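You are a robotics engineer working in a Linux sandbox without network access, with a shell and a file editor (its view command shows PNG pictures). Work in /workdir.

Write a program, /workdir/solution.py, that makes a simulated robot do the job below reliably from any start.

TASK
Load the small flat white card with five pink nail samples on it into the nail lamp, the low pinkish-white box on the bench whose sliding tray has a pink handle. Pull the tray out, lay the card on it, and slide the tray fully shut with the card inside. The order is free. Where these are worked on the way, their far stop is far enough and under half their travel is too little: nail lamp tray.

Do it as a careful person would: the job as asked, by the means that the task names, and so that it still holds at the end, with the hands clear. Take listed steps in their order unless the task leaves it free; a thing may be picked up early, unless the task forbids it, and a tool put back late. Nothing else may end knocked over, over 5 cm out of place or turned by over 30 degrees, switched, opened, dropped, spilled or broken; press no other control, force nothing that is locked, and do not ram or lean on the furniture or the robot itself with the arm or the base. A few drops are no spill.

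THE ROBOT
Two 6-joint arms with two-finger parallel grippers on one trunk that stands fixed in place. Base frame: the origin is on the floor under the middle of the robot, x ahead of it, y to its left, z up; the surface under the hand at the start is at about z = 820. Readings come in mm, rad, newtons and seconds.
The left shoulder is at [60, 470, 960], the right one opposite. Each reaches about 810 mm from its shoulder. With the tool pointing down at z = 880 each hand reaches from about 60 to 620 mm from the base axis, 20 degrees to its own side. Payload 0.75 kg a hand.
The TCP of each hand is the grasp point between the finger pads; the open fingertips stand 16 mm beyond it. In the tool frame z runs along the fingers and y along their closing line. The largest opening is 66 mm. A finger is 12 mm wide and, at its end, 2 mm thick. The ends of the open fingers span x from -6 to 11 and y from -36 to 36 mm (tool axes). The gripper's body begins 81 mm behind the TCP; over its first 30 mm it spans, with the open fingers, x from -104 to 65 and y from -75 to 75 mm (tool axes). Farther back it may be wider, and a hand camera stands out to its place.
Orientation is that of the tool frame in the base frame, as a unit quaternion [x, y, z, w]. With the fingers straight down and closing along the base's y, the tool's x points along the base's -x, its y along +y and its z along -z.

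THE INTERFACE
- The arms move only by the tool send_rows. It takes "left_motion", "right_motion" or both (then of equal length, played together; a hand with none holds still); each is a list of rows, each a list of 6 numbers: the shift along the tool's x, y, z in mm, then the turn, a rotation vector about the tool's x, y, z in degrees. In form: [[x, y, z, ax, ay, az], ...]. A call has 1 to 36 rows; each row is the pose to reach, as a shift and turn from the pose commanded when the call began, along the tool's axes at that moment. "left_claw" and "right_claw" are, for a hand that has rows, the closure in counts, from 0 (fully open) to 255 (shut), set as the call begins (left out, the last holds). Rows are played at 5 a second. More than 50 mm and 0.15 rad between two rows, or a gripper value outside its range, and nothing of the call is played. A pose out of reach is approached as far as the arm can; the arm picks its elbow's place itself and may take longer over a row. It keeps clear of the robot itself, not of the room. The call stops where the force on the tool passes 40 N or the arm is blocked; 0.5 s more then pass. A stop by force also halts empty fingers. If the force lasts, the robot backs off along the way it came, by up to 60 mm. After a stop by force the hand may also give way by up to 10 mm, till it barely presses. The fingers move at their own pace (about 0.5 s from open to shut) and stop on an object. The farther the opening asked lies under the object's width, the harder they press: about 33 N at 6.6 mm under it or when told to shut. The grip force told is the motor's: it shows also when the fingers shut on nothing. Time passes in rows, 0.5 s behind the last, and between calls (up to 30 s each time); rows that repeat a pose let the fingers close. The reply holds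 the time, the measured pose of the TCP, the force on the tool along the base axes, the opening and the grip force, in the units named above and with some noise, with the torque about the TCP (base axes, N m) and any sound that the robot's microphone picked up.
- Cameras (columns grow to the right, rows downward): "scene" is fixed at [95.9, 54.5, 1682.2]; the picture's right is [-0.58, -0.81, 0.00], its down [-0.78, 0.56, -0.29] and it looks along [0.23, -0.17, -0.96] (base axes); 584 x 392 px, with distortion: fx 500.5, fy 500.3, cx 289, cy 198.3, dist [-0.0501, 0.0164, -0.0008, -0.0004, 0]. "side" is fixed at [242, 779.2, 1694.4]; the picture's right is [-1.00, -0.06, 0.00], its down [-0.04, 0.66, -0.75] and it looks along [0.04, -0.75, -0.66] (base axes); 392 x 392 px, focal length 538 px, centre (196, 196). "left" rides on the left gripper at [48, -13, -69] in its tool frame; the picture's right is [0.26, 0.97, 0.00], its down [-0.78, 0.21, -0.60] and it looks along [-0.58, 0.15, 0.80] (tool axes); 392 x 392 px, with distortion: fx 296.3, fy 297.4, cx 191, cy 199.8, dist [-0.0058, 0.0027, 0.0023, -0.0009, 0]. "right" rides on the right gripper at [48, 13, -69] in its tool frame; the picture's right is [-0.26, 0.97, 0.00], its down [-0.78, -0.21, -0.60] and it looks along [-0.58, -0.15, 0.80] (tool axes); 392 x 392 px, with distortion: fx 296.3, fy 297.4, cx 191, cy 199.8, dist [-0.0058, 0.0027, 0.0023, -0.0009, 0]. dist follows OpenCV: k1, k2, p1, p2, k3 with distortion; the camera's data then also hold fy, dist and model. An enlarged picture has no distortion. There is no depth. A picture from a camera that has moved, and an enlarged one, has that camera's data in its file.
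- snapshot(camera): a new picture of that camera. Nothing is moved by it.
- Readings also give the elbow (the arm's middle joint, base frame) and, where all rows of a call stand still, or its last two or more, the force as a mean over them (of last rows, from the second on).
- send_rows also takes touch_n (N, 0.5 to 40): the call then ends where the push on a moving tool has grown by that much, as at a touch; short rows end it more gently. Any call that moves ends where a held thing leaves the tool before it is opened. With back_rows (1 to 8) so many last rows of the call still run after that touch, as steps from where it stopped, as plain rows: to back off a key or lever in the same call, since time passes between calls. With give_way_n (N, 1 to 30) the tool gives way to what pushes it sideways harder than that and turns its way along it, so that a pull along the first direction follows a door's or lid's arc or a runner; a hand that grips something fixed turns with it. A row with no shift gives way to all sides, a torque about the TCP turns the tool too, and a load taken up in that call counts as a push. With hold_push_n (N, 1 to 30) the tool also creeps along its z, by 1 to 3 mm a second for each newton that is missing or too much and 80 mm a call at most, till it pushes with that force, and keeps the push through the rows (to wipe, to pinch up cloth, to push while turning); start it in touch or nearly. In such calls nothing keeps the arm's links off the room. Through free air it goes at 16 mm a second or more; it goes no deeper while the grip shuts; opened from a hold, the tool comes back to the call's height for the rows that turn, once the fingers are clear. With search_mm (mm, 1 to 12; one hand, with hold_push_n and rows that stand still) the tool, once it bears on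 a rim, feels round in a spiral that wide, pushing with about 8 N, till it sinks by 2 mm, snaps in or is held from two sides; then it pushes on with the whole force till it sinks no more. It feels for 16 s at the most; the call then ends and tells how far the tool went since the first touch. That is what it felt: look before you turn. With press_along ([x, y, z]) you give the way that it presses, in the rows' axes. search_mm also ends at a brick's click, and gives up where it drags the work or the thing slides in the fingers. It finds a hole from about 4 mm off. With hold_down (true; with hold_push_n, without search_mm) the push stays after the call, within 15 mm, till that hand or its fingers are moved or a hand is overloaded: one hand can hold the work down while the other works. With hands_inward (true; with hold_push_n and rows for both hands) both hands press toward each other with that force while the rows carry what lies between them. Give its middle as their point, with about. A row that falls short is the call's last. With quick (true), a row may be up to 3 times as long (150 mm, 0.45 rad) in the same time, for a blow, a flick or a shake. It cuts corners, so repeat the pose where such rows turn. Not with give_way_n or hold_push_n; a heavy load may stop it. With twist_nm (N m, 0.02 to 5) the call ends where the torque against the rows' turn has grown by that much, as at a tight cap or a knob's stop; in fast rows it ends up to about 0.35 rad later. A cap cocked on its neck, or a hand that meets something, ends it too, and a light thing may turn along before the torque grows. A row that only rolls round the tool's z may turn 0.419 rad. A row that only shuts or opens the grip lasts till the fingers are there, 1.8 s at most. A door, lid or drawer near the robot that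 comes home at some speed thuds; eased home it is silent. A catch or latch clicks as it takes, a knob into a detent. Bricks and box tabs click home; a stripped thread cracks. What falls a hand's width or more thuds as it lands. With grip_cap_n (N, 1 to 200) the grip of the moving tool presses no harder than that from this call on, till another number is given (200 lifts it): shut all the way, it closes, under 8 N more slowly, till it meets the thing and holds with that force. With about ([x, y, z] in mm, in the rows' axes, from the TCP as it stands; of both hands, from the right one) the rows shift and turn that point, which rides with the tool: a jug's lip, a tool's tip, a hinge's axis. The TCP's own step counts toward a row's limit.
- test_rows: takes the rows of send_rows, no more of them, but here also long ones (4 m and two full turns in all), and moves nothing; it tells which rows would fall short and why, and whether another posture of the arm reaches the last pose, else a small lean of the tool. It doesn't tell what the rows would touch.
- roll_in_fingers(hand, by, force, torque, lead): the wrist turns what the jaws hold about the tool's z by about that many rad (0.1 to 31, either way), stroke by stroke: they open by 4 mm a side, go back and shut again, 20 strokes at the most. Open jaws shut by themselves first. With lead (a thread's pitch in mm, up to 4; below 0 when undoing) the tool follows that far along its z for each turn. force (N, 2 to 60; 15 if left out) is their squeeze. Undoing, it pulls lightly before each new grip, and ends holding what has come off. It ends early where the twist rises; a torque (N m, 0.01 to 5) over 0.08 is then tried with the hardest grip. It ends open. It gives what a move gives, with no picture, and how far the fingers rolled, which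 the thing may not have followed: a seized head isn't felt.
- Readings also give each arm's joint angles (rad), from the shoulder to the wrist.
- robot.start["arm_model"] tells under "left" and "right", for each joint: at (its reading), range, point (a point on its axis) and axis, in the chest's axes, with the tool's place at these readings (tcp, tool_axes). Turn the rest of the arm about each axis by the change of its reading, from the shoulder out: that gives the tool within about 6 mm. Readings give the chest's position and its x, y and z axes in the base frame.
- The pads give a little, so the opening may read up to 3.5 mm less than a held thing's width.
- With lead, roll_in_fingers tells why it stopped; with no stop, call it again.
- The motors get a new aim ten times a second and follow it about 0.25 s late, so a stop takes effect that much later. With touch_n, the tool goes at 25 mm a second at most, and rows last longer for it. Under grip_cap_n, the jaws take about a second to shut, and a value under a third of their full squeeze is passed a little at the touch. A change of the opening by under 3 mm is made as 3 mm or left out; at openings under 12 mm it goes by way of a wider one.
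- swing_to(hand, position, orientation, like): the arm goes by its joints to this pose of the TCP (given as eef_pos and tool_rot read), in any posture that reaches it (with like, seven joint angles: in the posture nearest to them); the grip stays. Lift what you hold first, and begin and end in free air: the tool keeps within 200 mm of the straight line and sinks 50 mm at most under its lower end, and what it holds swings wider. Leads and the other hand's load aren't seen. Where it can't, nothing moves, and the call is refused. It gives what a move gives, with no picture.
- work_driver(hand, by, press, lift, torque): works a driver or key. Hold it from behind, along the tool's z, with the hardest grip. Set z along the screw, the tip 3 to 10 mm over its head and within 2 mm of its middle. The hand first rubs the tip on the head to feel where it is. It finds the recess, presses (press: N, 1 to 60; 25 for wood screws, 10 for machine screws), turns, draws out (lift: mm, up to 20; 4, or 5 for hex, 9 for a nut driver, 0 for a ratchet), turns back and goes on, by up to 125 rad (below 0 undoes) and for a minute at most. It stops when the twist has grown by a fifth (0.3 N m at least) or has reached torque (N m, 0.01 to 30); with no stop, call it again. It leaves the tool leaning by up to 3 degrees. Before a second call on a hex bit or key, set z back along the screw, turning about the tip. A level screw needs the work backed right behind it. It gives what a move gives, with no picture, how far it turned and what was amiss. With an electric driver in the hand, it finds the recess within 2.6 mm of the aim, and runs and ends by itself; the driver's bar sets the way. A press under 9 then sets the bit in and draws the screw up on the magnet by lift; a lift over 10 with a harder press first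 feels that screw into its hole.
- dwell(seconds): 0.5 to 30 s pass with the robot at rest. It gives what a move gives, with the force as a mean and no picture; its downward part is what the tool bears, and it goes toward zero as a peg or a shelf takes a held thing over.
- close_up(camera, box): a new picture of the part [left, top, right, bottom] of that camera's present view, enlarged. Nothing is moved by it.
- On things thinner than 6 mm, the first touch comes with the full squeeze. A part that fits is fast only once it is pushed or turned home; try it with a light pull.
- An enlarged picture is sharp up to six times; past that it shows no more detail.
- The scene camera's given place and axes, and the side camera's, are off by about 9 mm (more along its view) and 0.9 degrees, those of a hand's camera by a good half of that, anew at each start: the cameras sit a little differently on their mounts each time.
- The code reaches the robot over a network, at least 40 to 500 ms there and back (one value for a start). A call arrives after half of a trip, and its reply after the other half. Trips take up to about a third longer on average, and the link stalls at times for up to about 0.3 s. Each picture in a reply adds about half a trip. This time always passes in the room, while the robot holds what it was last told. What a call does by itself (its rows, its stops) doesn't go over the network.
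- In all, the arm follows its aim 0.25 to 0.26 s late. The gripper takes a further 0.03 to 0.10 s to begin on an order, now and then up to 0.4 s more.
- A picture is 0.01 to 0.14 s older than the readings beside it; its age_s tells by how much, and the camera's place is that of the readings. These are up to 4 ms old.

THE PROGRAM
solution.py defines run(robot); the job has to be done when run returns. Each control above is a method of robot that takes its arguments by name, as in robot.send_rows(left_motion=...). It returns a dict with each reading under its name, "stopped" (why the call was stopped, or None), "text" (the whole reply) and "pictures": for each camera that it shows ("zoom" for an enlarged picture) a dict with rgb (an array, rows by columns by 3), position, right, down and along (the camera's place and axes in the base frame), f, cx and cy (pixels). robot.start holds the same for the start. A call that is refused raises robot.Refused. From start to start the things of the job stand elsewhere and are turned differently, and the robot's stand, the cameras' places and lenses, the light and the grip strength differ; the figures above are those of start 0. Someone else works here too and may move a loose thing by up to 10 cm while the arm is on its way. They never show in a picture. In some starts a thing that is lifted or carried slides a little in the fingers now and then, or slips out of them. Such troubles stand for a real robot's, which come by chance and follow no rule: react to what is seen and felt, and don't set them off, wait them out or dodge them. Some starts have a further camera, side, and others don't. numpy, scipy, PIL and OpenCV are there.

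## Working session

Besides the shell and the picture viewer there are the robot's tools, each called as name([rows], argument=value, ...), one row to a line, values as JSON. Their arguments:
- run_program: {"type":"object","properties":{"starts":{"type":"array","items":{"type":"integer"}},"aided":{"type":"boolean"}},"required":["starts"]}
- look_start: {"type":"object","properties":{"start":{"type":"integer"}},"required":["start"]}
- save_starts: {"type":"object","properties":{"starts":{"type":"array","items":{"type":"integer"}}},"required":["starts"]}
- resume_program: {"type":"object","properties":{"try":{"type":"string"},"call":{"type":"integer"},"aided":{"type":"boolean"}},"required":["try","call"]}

Start 0 reads:
time: 0.0
left_eef_pos: [324.5, 143.5, 1045.7]
left_tool_rot: [0.0, 1.0, 0.005, -0.003]
left_wrist_force: [0.5, 0.9, -0.6]
left_wrist_torque: [-0.06, 0.04, 0.02]
left_width: 66.0
left_grasp_force: 0.1
left_joint angles: [0.89, 0.216, 0.0, 1.335, 0.0, 1.602, 0.89]
left_elbow: [137.0, 374.8, 1240.2]
right_eef_pos: [312.2, -167.2, 1061.3]
right_tool_rot: [-0.001, 1.0, -0.005, -0.002]
right_wrist_force: [-0.2, 0.9, 0.5]
right_wrist_torque: [0.04, -0.01, -0.01]
right_width: 66.0
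right_grasp_force: 0.1
right_joint angles: [0.876, 0.124, 0.0, 1.41, -0.002, 1.618, 0.874]
right_elbow: [122.1, -396.0, 1249.9]
chest position: [-0.1, 0.1, 959.9]
chest axes: [[1.0, 0.0004, 0.0], [-0.0004, 1.0, 0.0], [0.0, 0.0, 1.0]]
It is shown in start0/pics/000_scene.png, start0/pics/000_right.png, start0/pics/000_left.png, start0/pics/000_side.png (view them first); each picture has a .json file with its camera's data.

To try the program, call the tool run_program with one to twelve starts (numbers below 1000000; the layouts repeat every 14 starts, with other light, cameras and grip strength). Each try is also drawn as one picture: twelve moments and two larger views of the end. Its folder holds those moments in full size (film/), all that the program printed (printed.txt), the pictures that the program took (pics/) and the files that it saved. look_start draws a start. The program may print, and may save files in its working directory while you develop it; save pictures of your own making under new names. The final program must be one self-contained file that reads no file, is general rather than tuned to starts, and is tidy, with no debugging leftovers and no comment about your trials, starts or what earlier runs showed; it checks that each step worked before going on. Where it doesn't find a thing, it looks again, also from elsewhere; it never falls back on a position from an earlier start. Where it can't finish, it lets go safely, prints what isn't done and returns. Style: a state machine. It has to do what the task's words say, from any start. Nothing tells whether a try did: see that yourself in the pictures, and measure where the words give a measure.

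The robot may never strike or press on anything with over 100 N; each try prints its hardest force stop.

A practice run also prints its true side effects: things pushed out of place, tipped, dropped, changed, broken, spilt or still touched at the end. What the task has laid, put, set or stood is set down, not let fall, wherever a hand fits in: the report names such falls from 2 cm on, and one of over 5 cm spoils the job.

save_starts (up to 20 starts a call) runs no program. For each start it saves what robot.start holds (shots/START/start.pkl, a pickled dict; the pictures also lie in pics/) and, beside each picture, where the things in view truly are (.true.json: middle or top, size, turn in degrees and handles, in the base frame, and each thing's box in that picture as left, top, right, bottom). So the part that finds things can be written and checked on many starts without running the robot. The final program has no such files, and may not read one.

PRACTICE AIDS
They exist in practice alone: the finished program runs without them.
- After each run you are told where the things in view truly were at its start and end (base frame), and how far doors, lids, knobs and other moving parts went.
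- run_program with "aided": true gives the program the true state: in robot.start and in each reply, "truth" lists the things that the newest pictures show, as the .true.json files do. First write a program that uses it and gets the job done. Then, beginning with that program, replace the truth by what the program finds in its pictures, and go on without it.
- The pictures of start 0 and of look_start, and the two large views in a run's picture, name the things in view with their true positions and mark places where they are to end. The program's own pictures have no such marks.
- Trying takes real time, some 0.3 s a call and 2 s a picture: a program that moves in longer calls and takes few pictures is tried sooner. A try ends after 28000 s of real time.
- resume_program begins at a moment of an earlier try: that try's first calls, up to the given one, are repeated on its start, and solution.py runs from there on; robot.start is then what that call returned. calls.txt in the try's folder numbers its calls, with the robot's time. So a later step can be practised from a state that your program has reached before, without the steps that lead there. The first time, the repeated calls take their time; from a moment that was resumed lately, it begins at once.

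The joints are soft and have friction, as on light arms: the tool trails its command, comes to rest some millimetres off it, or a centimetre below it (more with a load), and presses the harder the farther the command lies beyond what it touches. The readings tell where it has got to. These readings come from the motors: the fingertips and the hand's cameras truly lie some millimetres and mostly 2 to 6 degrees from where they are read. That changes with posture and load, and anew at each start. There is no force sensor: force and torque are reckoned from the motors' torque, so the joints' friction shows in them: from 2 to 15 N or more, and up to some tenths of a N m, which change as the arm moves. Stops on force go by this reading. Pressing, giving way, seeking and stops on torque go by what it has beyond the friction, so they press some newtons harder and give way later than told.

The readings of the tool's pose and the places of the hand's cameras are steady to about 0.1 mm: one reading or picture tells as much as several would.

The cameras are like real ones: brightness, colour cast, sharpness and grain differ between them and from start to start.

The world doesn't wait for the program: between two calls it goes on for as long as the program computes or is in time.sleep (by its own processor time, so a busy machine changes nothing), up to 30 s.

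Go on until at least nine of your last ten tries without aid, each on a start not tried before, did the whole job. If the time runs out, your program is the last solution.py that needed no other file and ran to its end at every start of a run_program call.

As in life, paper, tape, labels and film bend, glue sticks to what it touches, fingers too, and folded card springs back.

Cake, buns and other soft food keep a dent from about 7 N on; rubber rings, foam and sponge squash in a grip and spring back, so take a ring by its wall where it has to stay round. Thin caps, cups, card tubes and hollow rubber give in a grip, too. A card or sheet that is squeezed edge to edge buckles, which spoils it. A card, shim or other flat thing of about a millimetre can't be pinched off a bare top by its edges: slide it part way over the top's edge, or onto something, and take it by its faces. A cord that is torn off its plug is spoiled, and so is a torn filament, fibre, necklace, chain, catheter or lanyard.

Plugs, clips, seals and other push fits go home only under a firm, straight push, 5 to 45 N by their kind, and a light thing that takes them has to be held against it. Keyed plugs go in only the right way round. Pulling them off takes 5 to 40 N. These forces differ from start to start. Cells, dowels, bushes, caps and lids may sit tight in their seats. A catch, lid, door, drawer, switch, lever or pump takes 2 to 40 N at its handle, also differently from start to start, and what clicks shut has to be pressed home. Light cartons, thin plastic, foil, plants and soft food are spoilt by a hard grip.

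```bash
cd /workdir; ls -laR . | head -50; for f in start0/pics/*.json; do echo $f; cat $f; echo; done; nproc; free -g; python3 -c "import cv2, numpy, scipy; print(cv2.__version__, numpy.__version__, scipy.__version__)"
```

```text
.:
total 16
drwxr-xr-x  4 agent agent 4096 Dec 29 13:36 .
drwxr-xr-x 22 root  root  4096 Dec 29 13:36 ..
drwxr-xr-x  2 agent agent 4096 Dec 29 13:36 pics
drwxr-xr-x  3 agent agent 4096 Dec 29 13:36 start0

./pics:
total 8
drwxr-xr-x 2 agent agent 4096 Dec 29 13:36 .
drwxr-xr-x 4 agent agent 4096 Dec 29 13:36 ..

./start0:
total 12
drwxr-xr-x 3 agent agent 4096 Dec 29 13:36 .
drwxr-xr-x 4 agent agent 4096 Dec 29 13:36 ..
drwxr-xr-x 2 agent agent 4096 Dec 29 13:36 pics

./start0/pics:
total 960
drwxr-xr-x 2 agent agent   4096 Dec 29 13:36 .
drwxr-xr-x 3 agent agent   4096 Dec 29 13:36 ..
-rw-r--r-- 1 agent agent    271 Jan  1  1970 000_left.json
-rw-r--r-- 1 agent agent 208188 Jan  1  1970 000_left.png
-rw-r--r-- 1 agent agent    276 Jan  1  1970 000_right.json
-rw-r--r-- 1 agent agent 192578 Jan  1  1970 000_right.png
-rw-r--r-- 1 agent agent    275 Jan  1  1970 000_scene.json
-rw-r--r-- 1 agent agent 322993 Jan  1  1970 000_scene.png
-rw-r--r-- 1 agent agent    195 Jan  1  1970 000_side.json
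-rw-r--r-- 1 agent agent 228753 Jan  1  1970 000_side.png
start0/pics/000_left.json
{"position": [277.1, 130.2, 1115.9], "right": [-0.2551, 0.9668, 0.0106], "down": [0.78, 0.1993, 0.5932], "along": [0.5714, 0.1597, -0.805], "f": 296.3, "cx": 191.0, "cy": 199.8, "fy": 297.4, "dist": [-0.0058, 0.0027, 0.0023, -0.0009, 0], "model": "radial", "age_s": 0.03}
start0/pics/000_right.json
{"position": [263.4, -153.9, 1131.0], "right": [0.255, 0.9668, -0.0118], "down": [0.7784, -0.198, 0.5957], "along": [0.5736, -0.1611, -0.8032], "f": 296.3, "cx": 191.0, "cy": 199.8, "fy": 297.4, "dist": [-0.0058, 0.0027, 0.0023, -0.0009, 0], "model": "radial", "age_s": 0.018}
start0/pics/000_scene.json
{"position": [95.9, 54.5, 1682.2], "right": [-0.5841, -0.8117, 0.0], "down": [-0.7773, 0.5594, -0.2878], "along": [0.2336, -0.1681, -0.9577], "f": 500.5, "cx": 289.0, "cy": 198.3, "fy": 500.3, "dist": [-0.0501, 0.0164, -0.0008, -0.0004, 0], "model": "radial", "age_s": 0.036}
start0/pics/000_side.json
{"position": [242.0, 779.2, 1694.4], "right": [-0.9983, -0.059, 0.0], "down": [-0.0389, 0.6577, -0.7523], "along": [0.0444, -0.751, -0.6588], "f": 538.5, "cx": 196.0, "cy": 196.0, "age_s": 0.038}
2
               total        used        free      shared  buff/cache   available
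Mem:               3           0           3           0           0           3
Swap:              0           0           0
4.12.0 2.3.5 1.16.1
```

View /workdir/start0/pics/000_scene.png

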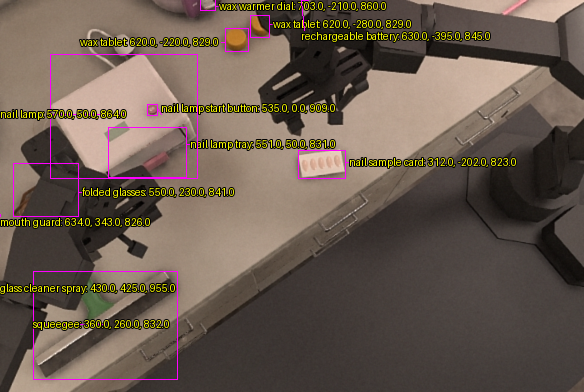

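View /workdir/start0/pics/000_right.png

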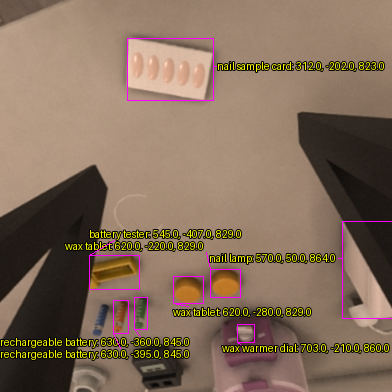

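View /workdir/start0/pics/000_left.png

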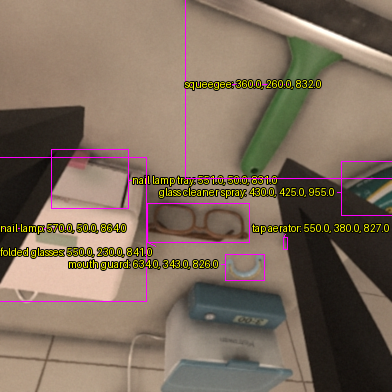

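View /workdir/start0/pics/000_side.png

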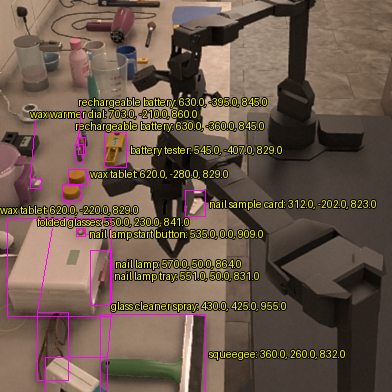

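save_starts(starts=[0,1,2,3,4,5,6,7,8,9,10,11,12,13])

```text
shots/0: start.pkl, pics/000_scene.true.json, pics/000_right.true.json, pics/000_left.true.json, pics/000_side.true.json
shots/1: start.pkl, pics/000_scene.true.json, pics/000_right.true.json, pics/000_left.true.json, pics/000_side.true.json
shots/2: start.pkl, pics/000_scene.true.json, pics/000_right.true.json, pics/000_left.true.json, pics/000_side.true.json
shots/3: start.pkl, pics/000_scene.true.json, pics/000_right.true.json, pics/000_left.true.json, pics/000_side.true.json
shots/4: start.pkl, pics/000_scene.true.json, pics/000_right.true.json, pics/000_left.true.json, pics/000_side.true.json
shots/5: start.pkl, pics/000_scene.true.json, pics/000_right.true.json, pics/000_left.true.json, pics/000_side.true.json
shots/6: start.pkl, pics/000_scene.true.json, pics/000_right.true.json, pics/000_left.true.json, pics/000_side.true.json
shots/7: start.pkl, pics/000_scene.true.json, pics/000_right.true.json, pics/000_left.true.json, pics/000_side.true.json
shots/8: start.pkl, pics/000_scene.true.json, pics/000_right.true.json, pics/000_left.true.json, pics/000_side.true.json
shots/9: start.pkl, pics/000_scene.true.json, pics/000_right.true.json, pics/000_left.true.json, pics/000_side.true.json
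shots/10: start.pkl, pics/000_scene.true.json, pics/000_right.true.json, pics/000_left.true.json, pics/000_side.true.json
shots/11: start.pkl, pics/000_scene.true.json, pics/000_right.true.json, pics/000_left.true.json, pics/000_side.true.json
start 12: the simulator could not run this start; take another
start 13: the simulator could not run this start; take another
```

```bash
cd /workdir; ls -R shots/0; cat shots/0/pics/000_scene.true.json; echo; python3 -c "
import pickle
d=pickle.load(open('shots/0/start.pkl','rb'))
for k,v in d.items():
    if k=='pictures':
        for c,p in v.items(): print(c,{a:(b if a!='rgb' else b.shape) for a,b in p.items()})
    else: print(k,':',v)
"
```

```text
shots/0:
pics
start.pkl

shots/0/pics:
000_left.json
000_left.png
000_left.true.json
000_right.json
000_right.png
000_right.true.json
000_scene.json
000_scene.png
000_scene.true.json
000_side.json
000_side.png
000_side.true.json
{"time_s": 0.0, "things": [{"name": "nail lamp tray", "centre": [551.0, 50.0, 831.0], "handles": [[482.0, 50.0, 845.0]], "moves": "slides", "axis": [-1.0, 0.0, 0.0], "now": 0.0, "shut_open": [0.0, 115.0], "box": [108, 127, 186, 177]}, {"name": "nail sample card", "centre": [312.0, -202.0, 823.0], "size": [80.0, 45.0, 6.0], "yaw": 63.0, "tilt": 0, "foot_top_z": [820.0, 826.0], "box": [298, 150, 345, 178]}, {"name": "squeegee", "centre": [360.0, 260.0, 832.0], "size": [250.0, 180.0, 25.0], "yaw": 90.0, "tilt": 0, "foot_top_z": [820.0, 845.0], "handles": [[393.0, 260.0, 832.0]], "box": [33, 271, 177, 379]}, {"name": "nail lamp start button", "centre": [535.0, 0.0, 909.0], "handles": [[535.0, 0.0, 912.0]], "moves": "slides", "axis": [0.0, 0.0, -1.0], "now": -0.0, "shut_open": [0.0, 2.0], "box": [147, 104, 157, 115]}, {"name": "folded glasses", "centre": [550.0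, 230.0, 841.0], "size": [138.0, 50.0, 41.0], "yaw": -82.0, "tilt": 0, "foot_top_z": [820.0, 861.0], "box": [13, 163, 78, 216]}, {"name": "nail lamp", "centre": [570.0, 50.0, 864.0], "size": [190.0, 160.0, 88.0], "yaw": -90.0, "tilt": 0, "foot_top_z": [820.0, 908.0], "box": [50, 54, 197, 178]}, {"name": "glass cleaner spray", "centre": [430.0, 425.0, 955.0], "size": [111.0, 58.0, 270.0], "yaw": -30.0, "tilt": 0, "foot_top_z": [820.0, 1090.0], "box": [-10, 278, -4, 295]}, {"name": "wax tablet", "centre": [620.0, -220.0, 829.0], "size": [46.0, 46.0, 18.0], "yaw": -90.0, "tilt": 0, "foot_top_z": [820.0, 838.0], "box": [225, 28, 248, 51]}, {"name": "tap aerator", "centre": [550.0, 380.0, 827.0], "size": [24.0, 24.0, 14.0], "yaw": -90.0, "tilt": 0, "foot_top_z": [820.0, 834.0]}, {"name": "wax tablet", "centre": [620.0, -280.0, 829.0], "size": [46.0, 46.0, 18.0], "yaw": -90.0, "tilt": 0, "foot_top_z": [820.0, 838.0], "box": [250, 15, 269, 37]}, {"name": "battery tester", "centre": [545.0, -407.0, 829.0], "size": [140.0, 45.0, 18.0], "yaw": -90.0, "tilt": 0, "foot_top_z": [820.0, 838.0]}, {"name": "rechargeable battery", "centre": [630.0, -360.0, 845.0], "size": [14.0, 14.0, 50.0], "yaw": -90.0, "tilt": 0, "foot_top_z": [820.0, 870.0]}, {"name": "mouth guard", "centre": [634.0, 343.0, 826.0], "size": [68.0, 53.0, 17.0], "yaw": -60.0, "tilt": 0, "foot_top_z": [818.0, 834.0], "box": [-11, 179, -5, 187]}, {"name": "wax warmer dial", "centre": [703.0, -210.0, 860.0], "handles": [[697.0, -210.0, 860.0]], "moves": "turns", "axis": [1.0, 0.0, 0.0], "pivot": [711.0, -210.0, 860.0], "now": 0.0, "shut_open": [0.0, 160.0], "box": [200, -4, 215, 10]}, {"name": "rechargeable battery", "centre": [630.0, -395.0, 845.0], "size": [14.0, 14.0, 50.0], "yaw": -90.0, "tilt": 0, "foot_top_z": [820.0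, 870.0], "box": [301, -4, 308, 0]}]}
stopped : None
text : time: 0.0
left_eef_pos: [324.5, 143.5, 1045.7]
left_tool_rot: [0.0, 1.0, 0.005, -0.003]
left_wrist_force: [0.5, 0.9, -0.6]
left_wrist_torque: [-0.06, 0.04, 0.02]
left_width: 66.0
left_grasp_force: 0.1
left_joint angles: [0.89, 0.216, 0.0, 1.335, 0.0, 1.602, 0.89]
left_elbow: [137.0, 374.8, 1240.2]
right_eef_pos: [312.2, -167.2, 1061.3]
right_tool_rot: [-0.001, 1.0, -0.005, -0.002]
right_wrist_force: [-0.2, 0.9, 0.5]
right_wrist_torque: [0.04, -0.01, -0.01]
right_width: 66.0
right_grasp_force: 0.1
right_joint angles: [0.876, 0.124, 0.0, 1.41, -0.002, 1.618, 0.874]
right_elbow: [122.1, -396.0, 1249.9]
chest position: [-0.1, 0.1, 959.9]
chest axes: [[1.0, 0.0004, 0.0], [-0.0004, 1.0, 0.0], [0.0, 0.0, 1.0]]
time : 0.0
left_eef_pos : [324.5, 143.5, 1045.7]
left_tool_rot : [0.0, 1.0, 0.005, -0.003]
left_wrist_force : [0.5, 0.9, -0.6]
left_wrist_torque : [-0.06, 0.04, 0.02]
left_width : 66.0
left_grasp_force : 0.1
left_joint angles : [0.89, 0.216, 0.0, 1.335, 0.0, 1.602, 0.89]
left_elbow : [137.0, 374.8, 1240.2]
right_eef_pos : [312.2, -167.2, 1061.3]
right_tool_rot : [-0.001, 1.0, -0.005, -0.002]
right_wrist_force : [-0.2, 0.9, 0.5]
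right_wrist_torque : [0.04, -0.01, -0.01]
right_width : 66.0
right_grasp_force : 0.1
right_joint angles : [0.876, 0.124, 0.0, 1.41, -0.002, 1.618, 0.874]
right_elbow : [122.1, -396.0, 1249.9]
chest position : [-0.1, 0.1, 959.9]
chest axes : [[1.0, 0.0004, 0.0], [-0.0004, 1.0, 0.0], [0.0, 0.0, 1.0]]
scene {'position': array([  95.9,   54.5, 1682.2]), 'right': array([-0.5841, -0.8117,  0.    ]), 'down': array([-0.7773,  0.5594, -0.2878]), 'along': array([ 0.2336, -0.1681, -0.9577]), 'f': 500.5, 'cx': 289.0, 'cy': 198.3, 'fy': 500.3, 'dist': array([-0.0501,  0.0164, -0.0008, -0.0004,  0.    ]), 'model': 'radial', 'age_s': 0.036, 'rgb': (392, 584, 3)}
right {'position': array([ 263.4, -153.9, 1131. ]), 'right': array([ 0.255 ,  0.9668, -0.0118]), 'down': array([ 0.7784, -0.198 ,  0.5957]), 'along': array([ 0.5736, -0.1611, -0.8032]), 'f': 296.3, 'cx': 191.0, 'cy': 199.8, 'fy': 297.4, 'dist': array([-0.0058,  0.0027,  0.0023, -0.0009,  0.    ]), 'model': 'radial', 'age_s': 0.018, 'rgb': (392, 392, 3)}
left {'position': array([ 277.1,  130.2, 1115.9]), 'right': array([-0.2551,  0.9668,  0.0106]), 'down': array([0.78  , 0.1993, 0.5932]), 'along': array([ 0.5714,  0.1597, -0.805 ]), 'f': 296.3, 'cx': 191.0, 'cy': 199.8, 'fy': 297.4, 'dist': array([-0.0058,  0.0027,  0.0023, -0.0009,  0.    ]), 'model': 'radial', 'age_s': 0.03, 'rgb': (392, 392, 3)}
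side {'position': array([ 242. ,  779.2, 1694.4]), 'right': array([-0.9983, -0.059 ,  0.    ]), 'down': array([-0.0389,  0.6577, -0.7523]), 'along': array([ 0.0444, -0.751 , -0.6588]), 'f': 538.5, 'cx': 196.0, 'cy': 196.0, 'age_s': 0.038, 'rgb': (392, 392, 3)}
arm_model : {'left': {'at': [0.89029, 0.21694, 0.0, 1.33588, 0.00017, 1.60186, 0.88942], 'range': [[-3.05433, 3.05433], [-1.81514, 1.22173], [0.0, 0.0], [0.03491, 3.10669], [-3.05433, 3.05433], [-1.8326, 2.19911], [-3.05433, 3.05433]], 'point': [[60.0, 470.0, -48.0], [60.0, 470.0, 0.0], [60.0, 470.0, 0.0], [137.2, 374.6, 280.1], [263.0, 219.2, 283.7], [326.0, 141.5, 285.5], [325.1, 142.5, 180.8]], 'axis': [[0.0, 0.0, -1.0], [0.7772, 0.6292, 0.0], [0.0, 0.0, 0.0], [0.7772, 0.6292, 0.0], [-0.6291, 0.7771, -0.0179], [0.7772, 0.6292, -0.0001], [0.0083, -0.0101, 0.9999]], 'slides': [False, False, False, False, False, False, False], 'tcp': [324.4, 143.5, 85.8], 'tool_axes': [[-1.0, 0.0, 0.0075], [0.0001, 0.9999, 0.0101], [-0.0075, 0.0101, -0.9999]]}, 'right': {'at': [0.87703, 0.12444, 0.0, 1.4104, -0.00209, 1.61827, 0.87458], 'range': [[-3.05433, 3.05433], [-1.81514, 1.22173], [0.0, 0.0], [0.03491, 3.10669], [-3.05433, 3.05433], [-1.8326, 2.19911], [-3.05433, 3.05433]], 'point': [[60.0, -470.0, -48.1], [60.0, -470.0, 0.0], [60.0, -470.0, 0.0], [121.6, -396.0, 290.3], [249.4, -242.3, 297.5], [313.3, -165.5, 301.1], [312.7, -166.5, 196.4]], 'axis': [[0.0, 0.0, 1.0], [-0.7688, 0.6395, 0.0], [0.0, 0.0, 0.0], [-0.7688, 0.6395, 0.0], [0.639, 0.7683, 0.0361], [-0.7688, 0.6395, -0.0021], [-0.0057, -0.0102, -0.9999]], 'slides': [False, False, False, False, False, False, False], 'tcp': [312.2, -167.5, 101.4], 'tool_axes': [[-1.0, -0.0016, 0.0049], [-0.0016, 0.9999, -0.0102], [-0.0049, -0.0102, -0.9999]]}}
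```

save_starts(starts=[14,15,16,17,18,19,20,21,22,23,24,25,26,27])

```text
start 14: the simulator could not run this start; take another
shots/15: start.pkl, pics/000_scene.true.json, pics/000_right.true.json, pics/000_left.true.json, pics/000_side.true.json
shots/16: start.pkl, pics/000_scene.true.json, pics/000_right.true.json, pics/000_left.true.json, pics/000_side.true.json
shots/17: start.pkl, pics/000_scene.true.json, pics/000_right.true.json, pics/000_left.true.json, pics/000_side.true.json
shots/18: start.pkl, pics/000_scene.true.json, pics/000_right.true.json, pics/000_left.true.json, pics/000_side.true.json
shots/19: start.pkl, pics/000_scene.true.json, pics/000_right.true.json, pics/000_left.true.json, pics/000_side.true.json
shots/20: start.pkl, pics/000_scene.true.json, pics/000_right.true.json, pics/000_left.true.json, pics/000_side.true.json
shots/21: start.pkl, pics/000_scene.true.json, pics/000_right.true.json, pics/000_left.true.json, pics/000_side.true.json
shots/22: start.pkl, pics/000_scene.true.json, pics/000_right.true.json, pics/000_left.true.json, pics/000_side.true.json
shots/23: start.pkl, pics/000_scene.true.json, pics/000_right.true.json, pics/000_left.true.json, pics/000_side.true.json
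shots/24: start.pkl, pics/000_scene.true.json, pics/000_right.true.json, pics/000_left.true.json, pics/000_side.true.json
shots/25: start.pkl, pics/000_scene.true.json, pics/000_right.true.json, pics/000_left.true.json, pics/000_side.true.json
shots/26: start.pkl, pics/000_scene.true.json, pics/000_right.true.json, pics/000_left.true.json, pics/000_side.true.json
shots/27: start.pkl, pics/000_scene.true.json, pics/000_right.true.json, pics/000_left.true.json, pics/000_side.true.json
```

```bash
cd /workdir; cat > summ.py <<'E'
import json,glob,os,pickle,sys
for s in sorted(int(x) for x in os.listdir('shots')):
    th={}
    for f in glob.glob(f'shots/{s}/pics/*.true.json'):
        for t in json.load(open(f))['things']:
            th.setdefault(t['name'],t)
    d=pickle.load(open(f'shots/{s}/start.pkl','rb'))
    c=th.get('nail sample card'); l=th.get('nail lamp'); t=th.get('nail lamp tray')
    print(s,'card',c and (c['centre'],c['yaw'],c['size']),'lamp',l and (l['centre'],l['yaw'],l['size']),'tray',t and (t['centre'],t['handles'],t['axis'],t['now'],t['shut_open']), list(d['pictures']))
    print('     ',d['left_eef_pos'],d['right_eef_pos'],d['chest position'],d['pictures']['scene']['position'],d['pictures']['scene']['f'], d['arm_model']['left']['point'][1])
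E
python3 summ.py
python3 -c "
from PIL import Image
import os
ss=sorted(int(x) for x in os.listdir('shots'))
for k in range(0,len(ss),9):
    W=Image.new('RGB',(584*3,392*3))
    for i,s in enumerate(ss[k:k+9]):
        W.paste(Image.open(f'shots/{s}/pics/000_scene.png'),(584*(i%3),392*(i//3)))
    W.save(f'pics/m{k//9}.png')
"
```

```text
0 card ([312.0, -202.0, 823.0], 63.0, [80.0, 45.0, 6.0]) lamp ([570.0, 50.0, 864.0], -90.0, [190.0, 160.0, 88.0]) tray ([551.0, 50.0, 831.0], [[482.0, 50.0, 845.0]], [-1.0, 0.0, 0.0], 0.0, [0.0, 115.0]) ['scene', 'right', 'left', 'side']
      [324.5, 143.5, 1045.7] [312.2, -167.2, 1061.3] [-0.1, 0.1, 959.9] [  95.9   54.5 1682.2] 500.5 [60.0, 470.0, 0.0]
1 card ([425.0, -180.0, 823.0], -127.0, [80.0, 45.0, 6.0]) lamp ([570.0, 100.0, 864.0], -90.0, [190.0, 160.0, 88.0]) tray ([551.0, 100.0, 831.0], [[482.0, 100.0, 845.0]], [-1.0, 0.0, 0.0], 0.0, [0.0, 115.0]) ['scene', 'right', 'left', 'side']
      [309.8, 735.9, 1068.7] [335.7, -112.0, 1002.8] [-0.0, 0.0, 960.0] [ 184.7  464.3 1876.4] 500.5 [60.0, 470.0, 0.0]
2 card ([390.0, -181.0, 823.0], 175.0, [80.0, 45.0, 6.0]) lamp ([620.0, 0.0, 864.0], -90.0, [190.0, 160.0, 88.0]) tray ([601.0, 0.0, 831.0], [[532.0, 0.0, 845.0]], [-1.0, 0.0, 0.0], 0.0, [0.0, 115.0]) ['scene', 'right', 'left', 'side']
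      [331.2, 125.7, 1036.9] [264.9, -116.8, 1078.8] [-0.0, 0.1, 960.1] [ 201.4   57.6 1675.1] 500.5 [60.0, 470.0, 0.0]
3 card ([386.0, -213.0, 823.0], -135.0, [80.0, 45.0, 6.0]) lamp ([570.0, 0.0, 864.0], -90.0, [190.0, 160.0, 88.0]) tray ([551.0, 0.0, 831.0], [[482.0, 0.0, 845.0]], [-1.0, 0.0, 0.0], 0.0, [0.0, 115.0]) ['scene', 'right', 'left', 'side']
      [352.0, 682.3, 964.4] [393.2, -248.2, 1052.9] [0.0, 0.0, 959.9] [ 175.6  221.5 1883.1] 500.5 [60.0, 470.0, 0.0]
4 card ([374.0, -283.0, 823.0], -59.0, [80.0, 45.0, 6.0]) lamp ([570.0, 50.0, 864.0], -90.0, [190.0, 160.0, 88.0]) tray ([551.0, 50.0, 831.0], [[482.0, 50.0, 845.0]], [-1.0, 0.0, 0.0], 0.0, [0.0, 115.0]) ['scene', 'right', 'left', 'side']
      [344.6, 695.4, 970.0] [263.4, -120.8, 1077.6] [0.0, 0.2, 959.9] [ 294.2   51.9 1934. ] 500.5 [60.0, 470.0, 0.0]
5 card ([354.0, -266.0, 823.0], -68.0, [80.0, 45.0, 6.0]) lamp ([570.0, 50.0, 864.0], -90.0, [190.0, 160.0, 88.0]) tray ([551.0, 50.0, 831.0], [[482.0, 50.0, 845.0]], [-1.0, 0.0, 0.0], 0.0, [0.0, 115.0]) ['scene', 'right', 'left', 'side']
      [341.9, 93.6, 1004.8] [376.4, -182.9, 1009.3] [-0.1, 0.0, 960.0] [ 283.4 -341.4 1670.8] 492.9 [60.0, 470.0, 0.0]
6 card ([458.0, -227.0, 823.0], -62.0, [80.0, 45.0, 6.0]) lamp ([570.0, 50.0, 864.0], -90.0, [190.0, 160.0, 88.0]) tray ([551.0, 50.0, 831.0], [[482.0, 50.0, 845.0]], [-1.0, 0.0, 0.0], 0.0, [0.0, 115.0]) ['scene', 'right', 'left', 'side']
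      [330.1, 129.0, 1026.5] [370.1, -193.9, 1018.3] [0.1, 0.2, 959.9] [ 343.7 -324.9 1644.9] 483.4 [60.0, 470.0, 0.0]
7 card ([271.0, -170.0, 823.0], -146.0, [80.0, 45.0, 6.0]) lamp ([570.0, 50.0, 864.0], -90.0, [190.0, 160.0, 88.0]) tray ([551.0, 50.0, 831.0], [[482.0, 50.0, 845.0]], [-1.0, 0.0, 0.0], 0.0, [0.0, 115.0]) ['scene', 'right', 'left', 'side']
      [269.0, 110.2, 1080.9] [262.5, -124.1, 1073.8] [-0.1, -0.1, 960.0] [  77.9  -36.2 1700.9] 443.9 [60.0, 470.0, 0.0]
8 card ([391.0, -3.0, 823.0], 179.0, [80.0, 45.0, 6.0]) lamp ([570.0, 50.0, 864.0], -90.0, [190.0, 160.0, 88.0]) tray ([551.0, 50.0, 831.0], [[482.0, 50.0, 845.0]], [-1.0, 0.0, 0.0], 0.0, [0.0, 115.0]) ['scene', 'right', 'left', 'side']
      [315.6, 161.3, 1069.1] [330.9, -125.6, 1046.4] [-0.1, 0.0, 959.9] [ 111.2   -2.2 1631.8] 498.0 [60.0, 470.0, 0.0]
9 card ([452.0, -133.0, 823.0], -138.0, [80.0, 45.0, 6.0]) lamp ([570.0, 50.0, 864.0], -90.0, [190.0, 160.0, 88.0]) tray ([551.0, 50.0, 831.0], [[482.0, 50.0, 845.0]], [-1.0, 0.0, 0.0], 0.0, [0.0, 115.0]) ['scene', 'right', 'left', 'side']
      [404.6, 186.5, 976.9] [336.7, -109.0, 1019.5] [0.1, -0.1, 960.0] [ 258.    74.1 1663.1] 500.5 [60.0, 470.0, 0.0]
10 card ([409.0, -92.0, 823.0], -35.0, [80.0, 45.0, 6.0]) lamp ([570.0, 50.0, 864.0], -90.0, [190.0, 160.0, 88.0]) tray ([551.0, 50.0, 831.0], [[482.0, 50.0, 845.0]], [-1.0, 0.0, 0.0], 0.0, [0.0, 115.0]) ['scene', 'right', 'left', 'side']
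      [314.9, 163.7, 1088.0] [339.2, -101.5, 1034.5] [-0.1, -0.1, 960.0] [ 115.1  128.1 1617.5] 500.5 [60.0, 470.0, 0.0]
11 card ([421.0, -39.0, 823.0], 44.0, [80.0, 45.0, 6.0]) lamp ([620.0, 50.0, 864.0], -90.0, [190.0, 160.0, 88.0]) tray ([601.0, 50.0, 831.0], [[532.0, 50.0, 845.0]], [-1.0, 0.0, 0.0], 0.0, [0.0, 115.0]) ['scene', 'right', 'left', 'side']
      [267.4, 112.6, 1066.3] [334.1, -118.3, 1037.7] [0.0, 0.0, 960.0] [ 143.6  -52.7 1635.2] 473.8 [60.0, 470.0, 0.0]
15 card ([425.0, -180.0, 823.0], -127.0, [80.0, 45.0, 6.0]) lamp ([570.0, 100.0, 864.0], -90.0, [190.0, 160.0, 88.0]) tray ([551.0, 100.0, 831.0], [[482.0, 100.0, 845.0]], [-1.0, 0.0, 0.0], 0.0, [0.0, 115.0]) ['scene', 'right', 'left', 'side']
      [362.9, 208.3, 1058.9] [325.2, -139.5, 1037.4] [-0.0, 0.0, 959.9] [ 124.3 -276.1 1985. ] 500.5 [60.0, 470.0, 0.0]
16 card ([390.0, -181.0, 823.0], 175.0, [80.0, 45.0, 6.0]) lamp ([620.0, 0.0, 864.0], -90.0, [190.0, 160.0, 88.0]) tray ([601.0, 0.0, 831.0], [[532.0, 0.0, 845.0]], [-1.0, 0.0, 0.0], 0.0, [0.0, 115.0]) ['scene', 'right', 'left', 'side']
      [338.2, 104.2, 976.0] [314.2, -162.8, 1043.7] [0.0, -0.3, 960.1] [ 361.9  210.7 1655.5] 500.5 [60.0, 470.0, 0.0]
17 card ([386.0, -213.0, 823.0], -135.0, [80.0, 45.0, 6.0]) lamp ([570.0, 0.0, 864.0], -90.0, [190.0, 160.0, 88.0]) tray ([551.0, 0.0, 831.0], [[482.0, 0.0, 845.0]], [-1.0, 0.0, 0.0], 0.0, [0.0, 115.0]) ['scene', 'right', 'left', 'side']
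      [344.5, 81.8, 1039.7] [301.9, -185.8, 1102.3] [0.1, 0.0, 960.0] [ 110.3  -93.5 1633.5] 465.9 [60.0, 470.0, 0.0]
18 card ([374.0, -283.0, 823.0], -59.0, [80.0, 45.0, 6.0]) lamp ([570.0, 50.0, 864.0], -90.0, [190.0, 160.0, 88.0]) tray ([551.0, 50.0, 831.0], [[482.0, 50.0, 845.0]], [-1.0, 0.0, 0.0], 0.0, [0.0, 115.0]) ['scene', 'right', 'left', 'side']
      [342.5, 695.1, 963.1] [362.3, -208.7, 1051.9] [0.0, -0.2, 960.2] [ 121.7  200.3 1913.6] 408.6 [60.0, 470.0, 0.0]
19 card ([354.0, -266.0, 823.0], -68.0, [80.0, 45.0, 6.0]) lamp ([570.0, 50.0, 864.0], -90.0, [190.0, 160.0, 88.0]) tray ([551.0, 50.0, 831.0], [[482.0, 50.0, 845.0]], [-1.0, 0.0, 0.0], 0.0, [0.0, 115.0]) ['scene', 'right', 'left', 'side']
      [393.5, 142.4, 977.1] [328.9, -131.2, 1037.5] [-0.1, -0.1, 960.1] [ 332.9 -331.6 1680.4] 475.3 [60.0, 470.0, 0.0]
20 card ([458.0, -227.0, 823.0], -62.0, [80.0, 45.0, 6.0]) lamp ([570.0, 50.0, 864.0], -90.0, [190.0, 160.0, 88.0]) tray ([551.0, 50.0, 831.0], [[482.0, 50.0, 845.0]], [-1.0, 0.0, 0.0], 0.0, [0.0, 115.0]) ['scene', 'right', 'left', 'side']
      [263.8, 122.5, 1085.1] [322.2, -146.2, 1027.2] [-0.0, -0.0, 960.1] [ 257.1 -327.3 1636.8] 500.5 [60.0, 470.0, 0.0]
21 card ([271.0, -170.0, 823.0], -146.0, [80.0, 45.0, 6.0]) lamp ([570.0, 50.0, 864.0], -90.0, [190.0, 160.0, 88.0]) tray ([551.0, 50.0, 831.0], [[482.0, 50.0, 845.0]], [-1.0, 0.0, 0.0], 0.0, [0.0, 115.0]) ['scene', 'right', 'left', 'side']
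      [325.9, 138.9, 998.2] [261.1, -127.3, 1101.7] [0.0, -0.2, 960.1] [-109.3 -202.4 1997.1] 500.5 [60.0, 470.0, 0.0]
22 card ([391.0, -3.0, 823.0], 179.0, [80.0, 45.0, 6.0]) lamp ([570.0, 50.0, 864.0], -90.0, [190.0, 160.0, 88.0]) tray ([551.0, 50.0, 831.0], [[482.0, 50.0, 845.0]], [-1.0, 0.0, 0.0], 0.0, [0.0, 115.0]) ['scene', 'right', 'left', 'side']
      [351.8, 226.9, 1028.2] [324.5, -142.2, 1050.3] [0.1, 0.0, 960.1] [  -6.3 -116.5 1952.9] 500.5 [60.0, 470.0, 0.0]
23 card ([452.0, -133.0, 823.0], -138.0, [80.0, 45.0, 6.0]) lamp ([570.0, 50.0, 864.0], -90.0, [190.0, 160.0, 88.0]) tray ([551.0, 50.0, 831.0], [[482.0, 50.0, 845.0]], [-1.0, 0.0, 0.0], 0.0, [0.0, 115.0]) ['scene', 'right', 'left', 'side']
      [261.5, 126.7, 1082.4] [324.3, -142.2, 1010.0] [-0.0, -0.1, 960.0] [ 278.4   40.7 1666.7] 498.1 [60.0, 470.0, 0.0]
24 card ([409.0, -92.0, 823.0], -35.0, [80.0, 45.0, 6.0]) lamp ([570.0, 50.0, 864.0], -90.0, [190.0, 160.0, 88.0]) tray ([551.0, 50.0, 831.0], [[482.0, 50.0, 845.0]], [-1.0, 0.0, 0.0], 0.0, [0.0, 115.0]) ['scene', 'right', 'left', 'side']
      [319.6, 728.0, 1074.0] [338.0, -104.0, 1004.4] [-0.1, -0.1, 960.2] [ 171.3  325.2 1845.4] 408.6 [60.0, 470.0, 0.0]
25 card ([421.0, -39.0, 823.0], 44.0, [80.0, 45.0, 6.0]) lamp ([620.0, 50.0, 864.0], -90.0, [190.0, 160.0, 88.0]) tray ([601.0, 50.0, 831.0], [[532.0, 50.0, 845.0]], [-1.0, 0.0, 0.0], 0.0, [0.0, 115.0]) ['scene', 'right', 'left', 'side']
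      [301.8, 186.1, 1093.7] [262.9, -124.0, 1093.2] [0.2, -0.1, 960.0] [ 130.3   90.  1630.6] 500.5 [60.0, 470.0, 0.0]
26 card ([441.0, -218.0, 823.0], 92.0, [80.0, 45.0, 6.0]) lamp ([570.0, 50.0, 864.0], -90.0, [190.0, 160.0, 88.0]) tray ([551.0, 50.0, 831.0], [[482.0, 50.0, 845.0]], [-1.0, 0.0, 0.0], 0.0, [0.0, 115.0]) ['scene', 'right', 'left', 'side']
      [319.1, 154.5, 1040.1] [312.6, -166.7, 1090.9] [0.1, 0.1, 959.9] [ 337.1   93.8 1666. ] 500.5 [60.0, 470.0, 0.0]
27 card ([538.0, -304.0, 823.0], -117.0, [80.0, 45.0, 6.0]) lamp ([620.0, 0.0, 864.0], -90.0, [190.0, 160.0, 88.0]) tray ([601.0, 0.0, 831.0], [[532.0, 0.0, 845.0]], [-1.0, 0.0, 0.0], 0.0, [0.0, 115.0]) ['scene', 'right', 'left', 'side']
      [360.8, 675.2, 1017.2] [335.9, -249.3, 1095.6] [0.1, 0.0, 959.8] [ 381.5   64.1 1958.2] 500.5 [60.0, 470.0, 0.0]
```

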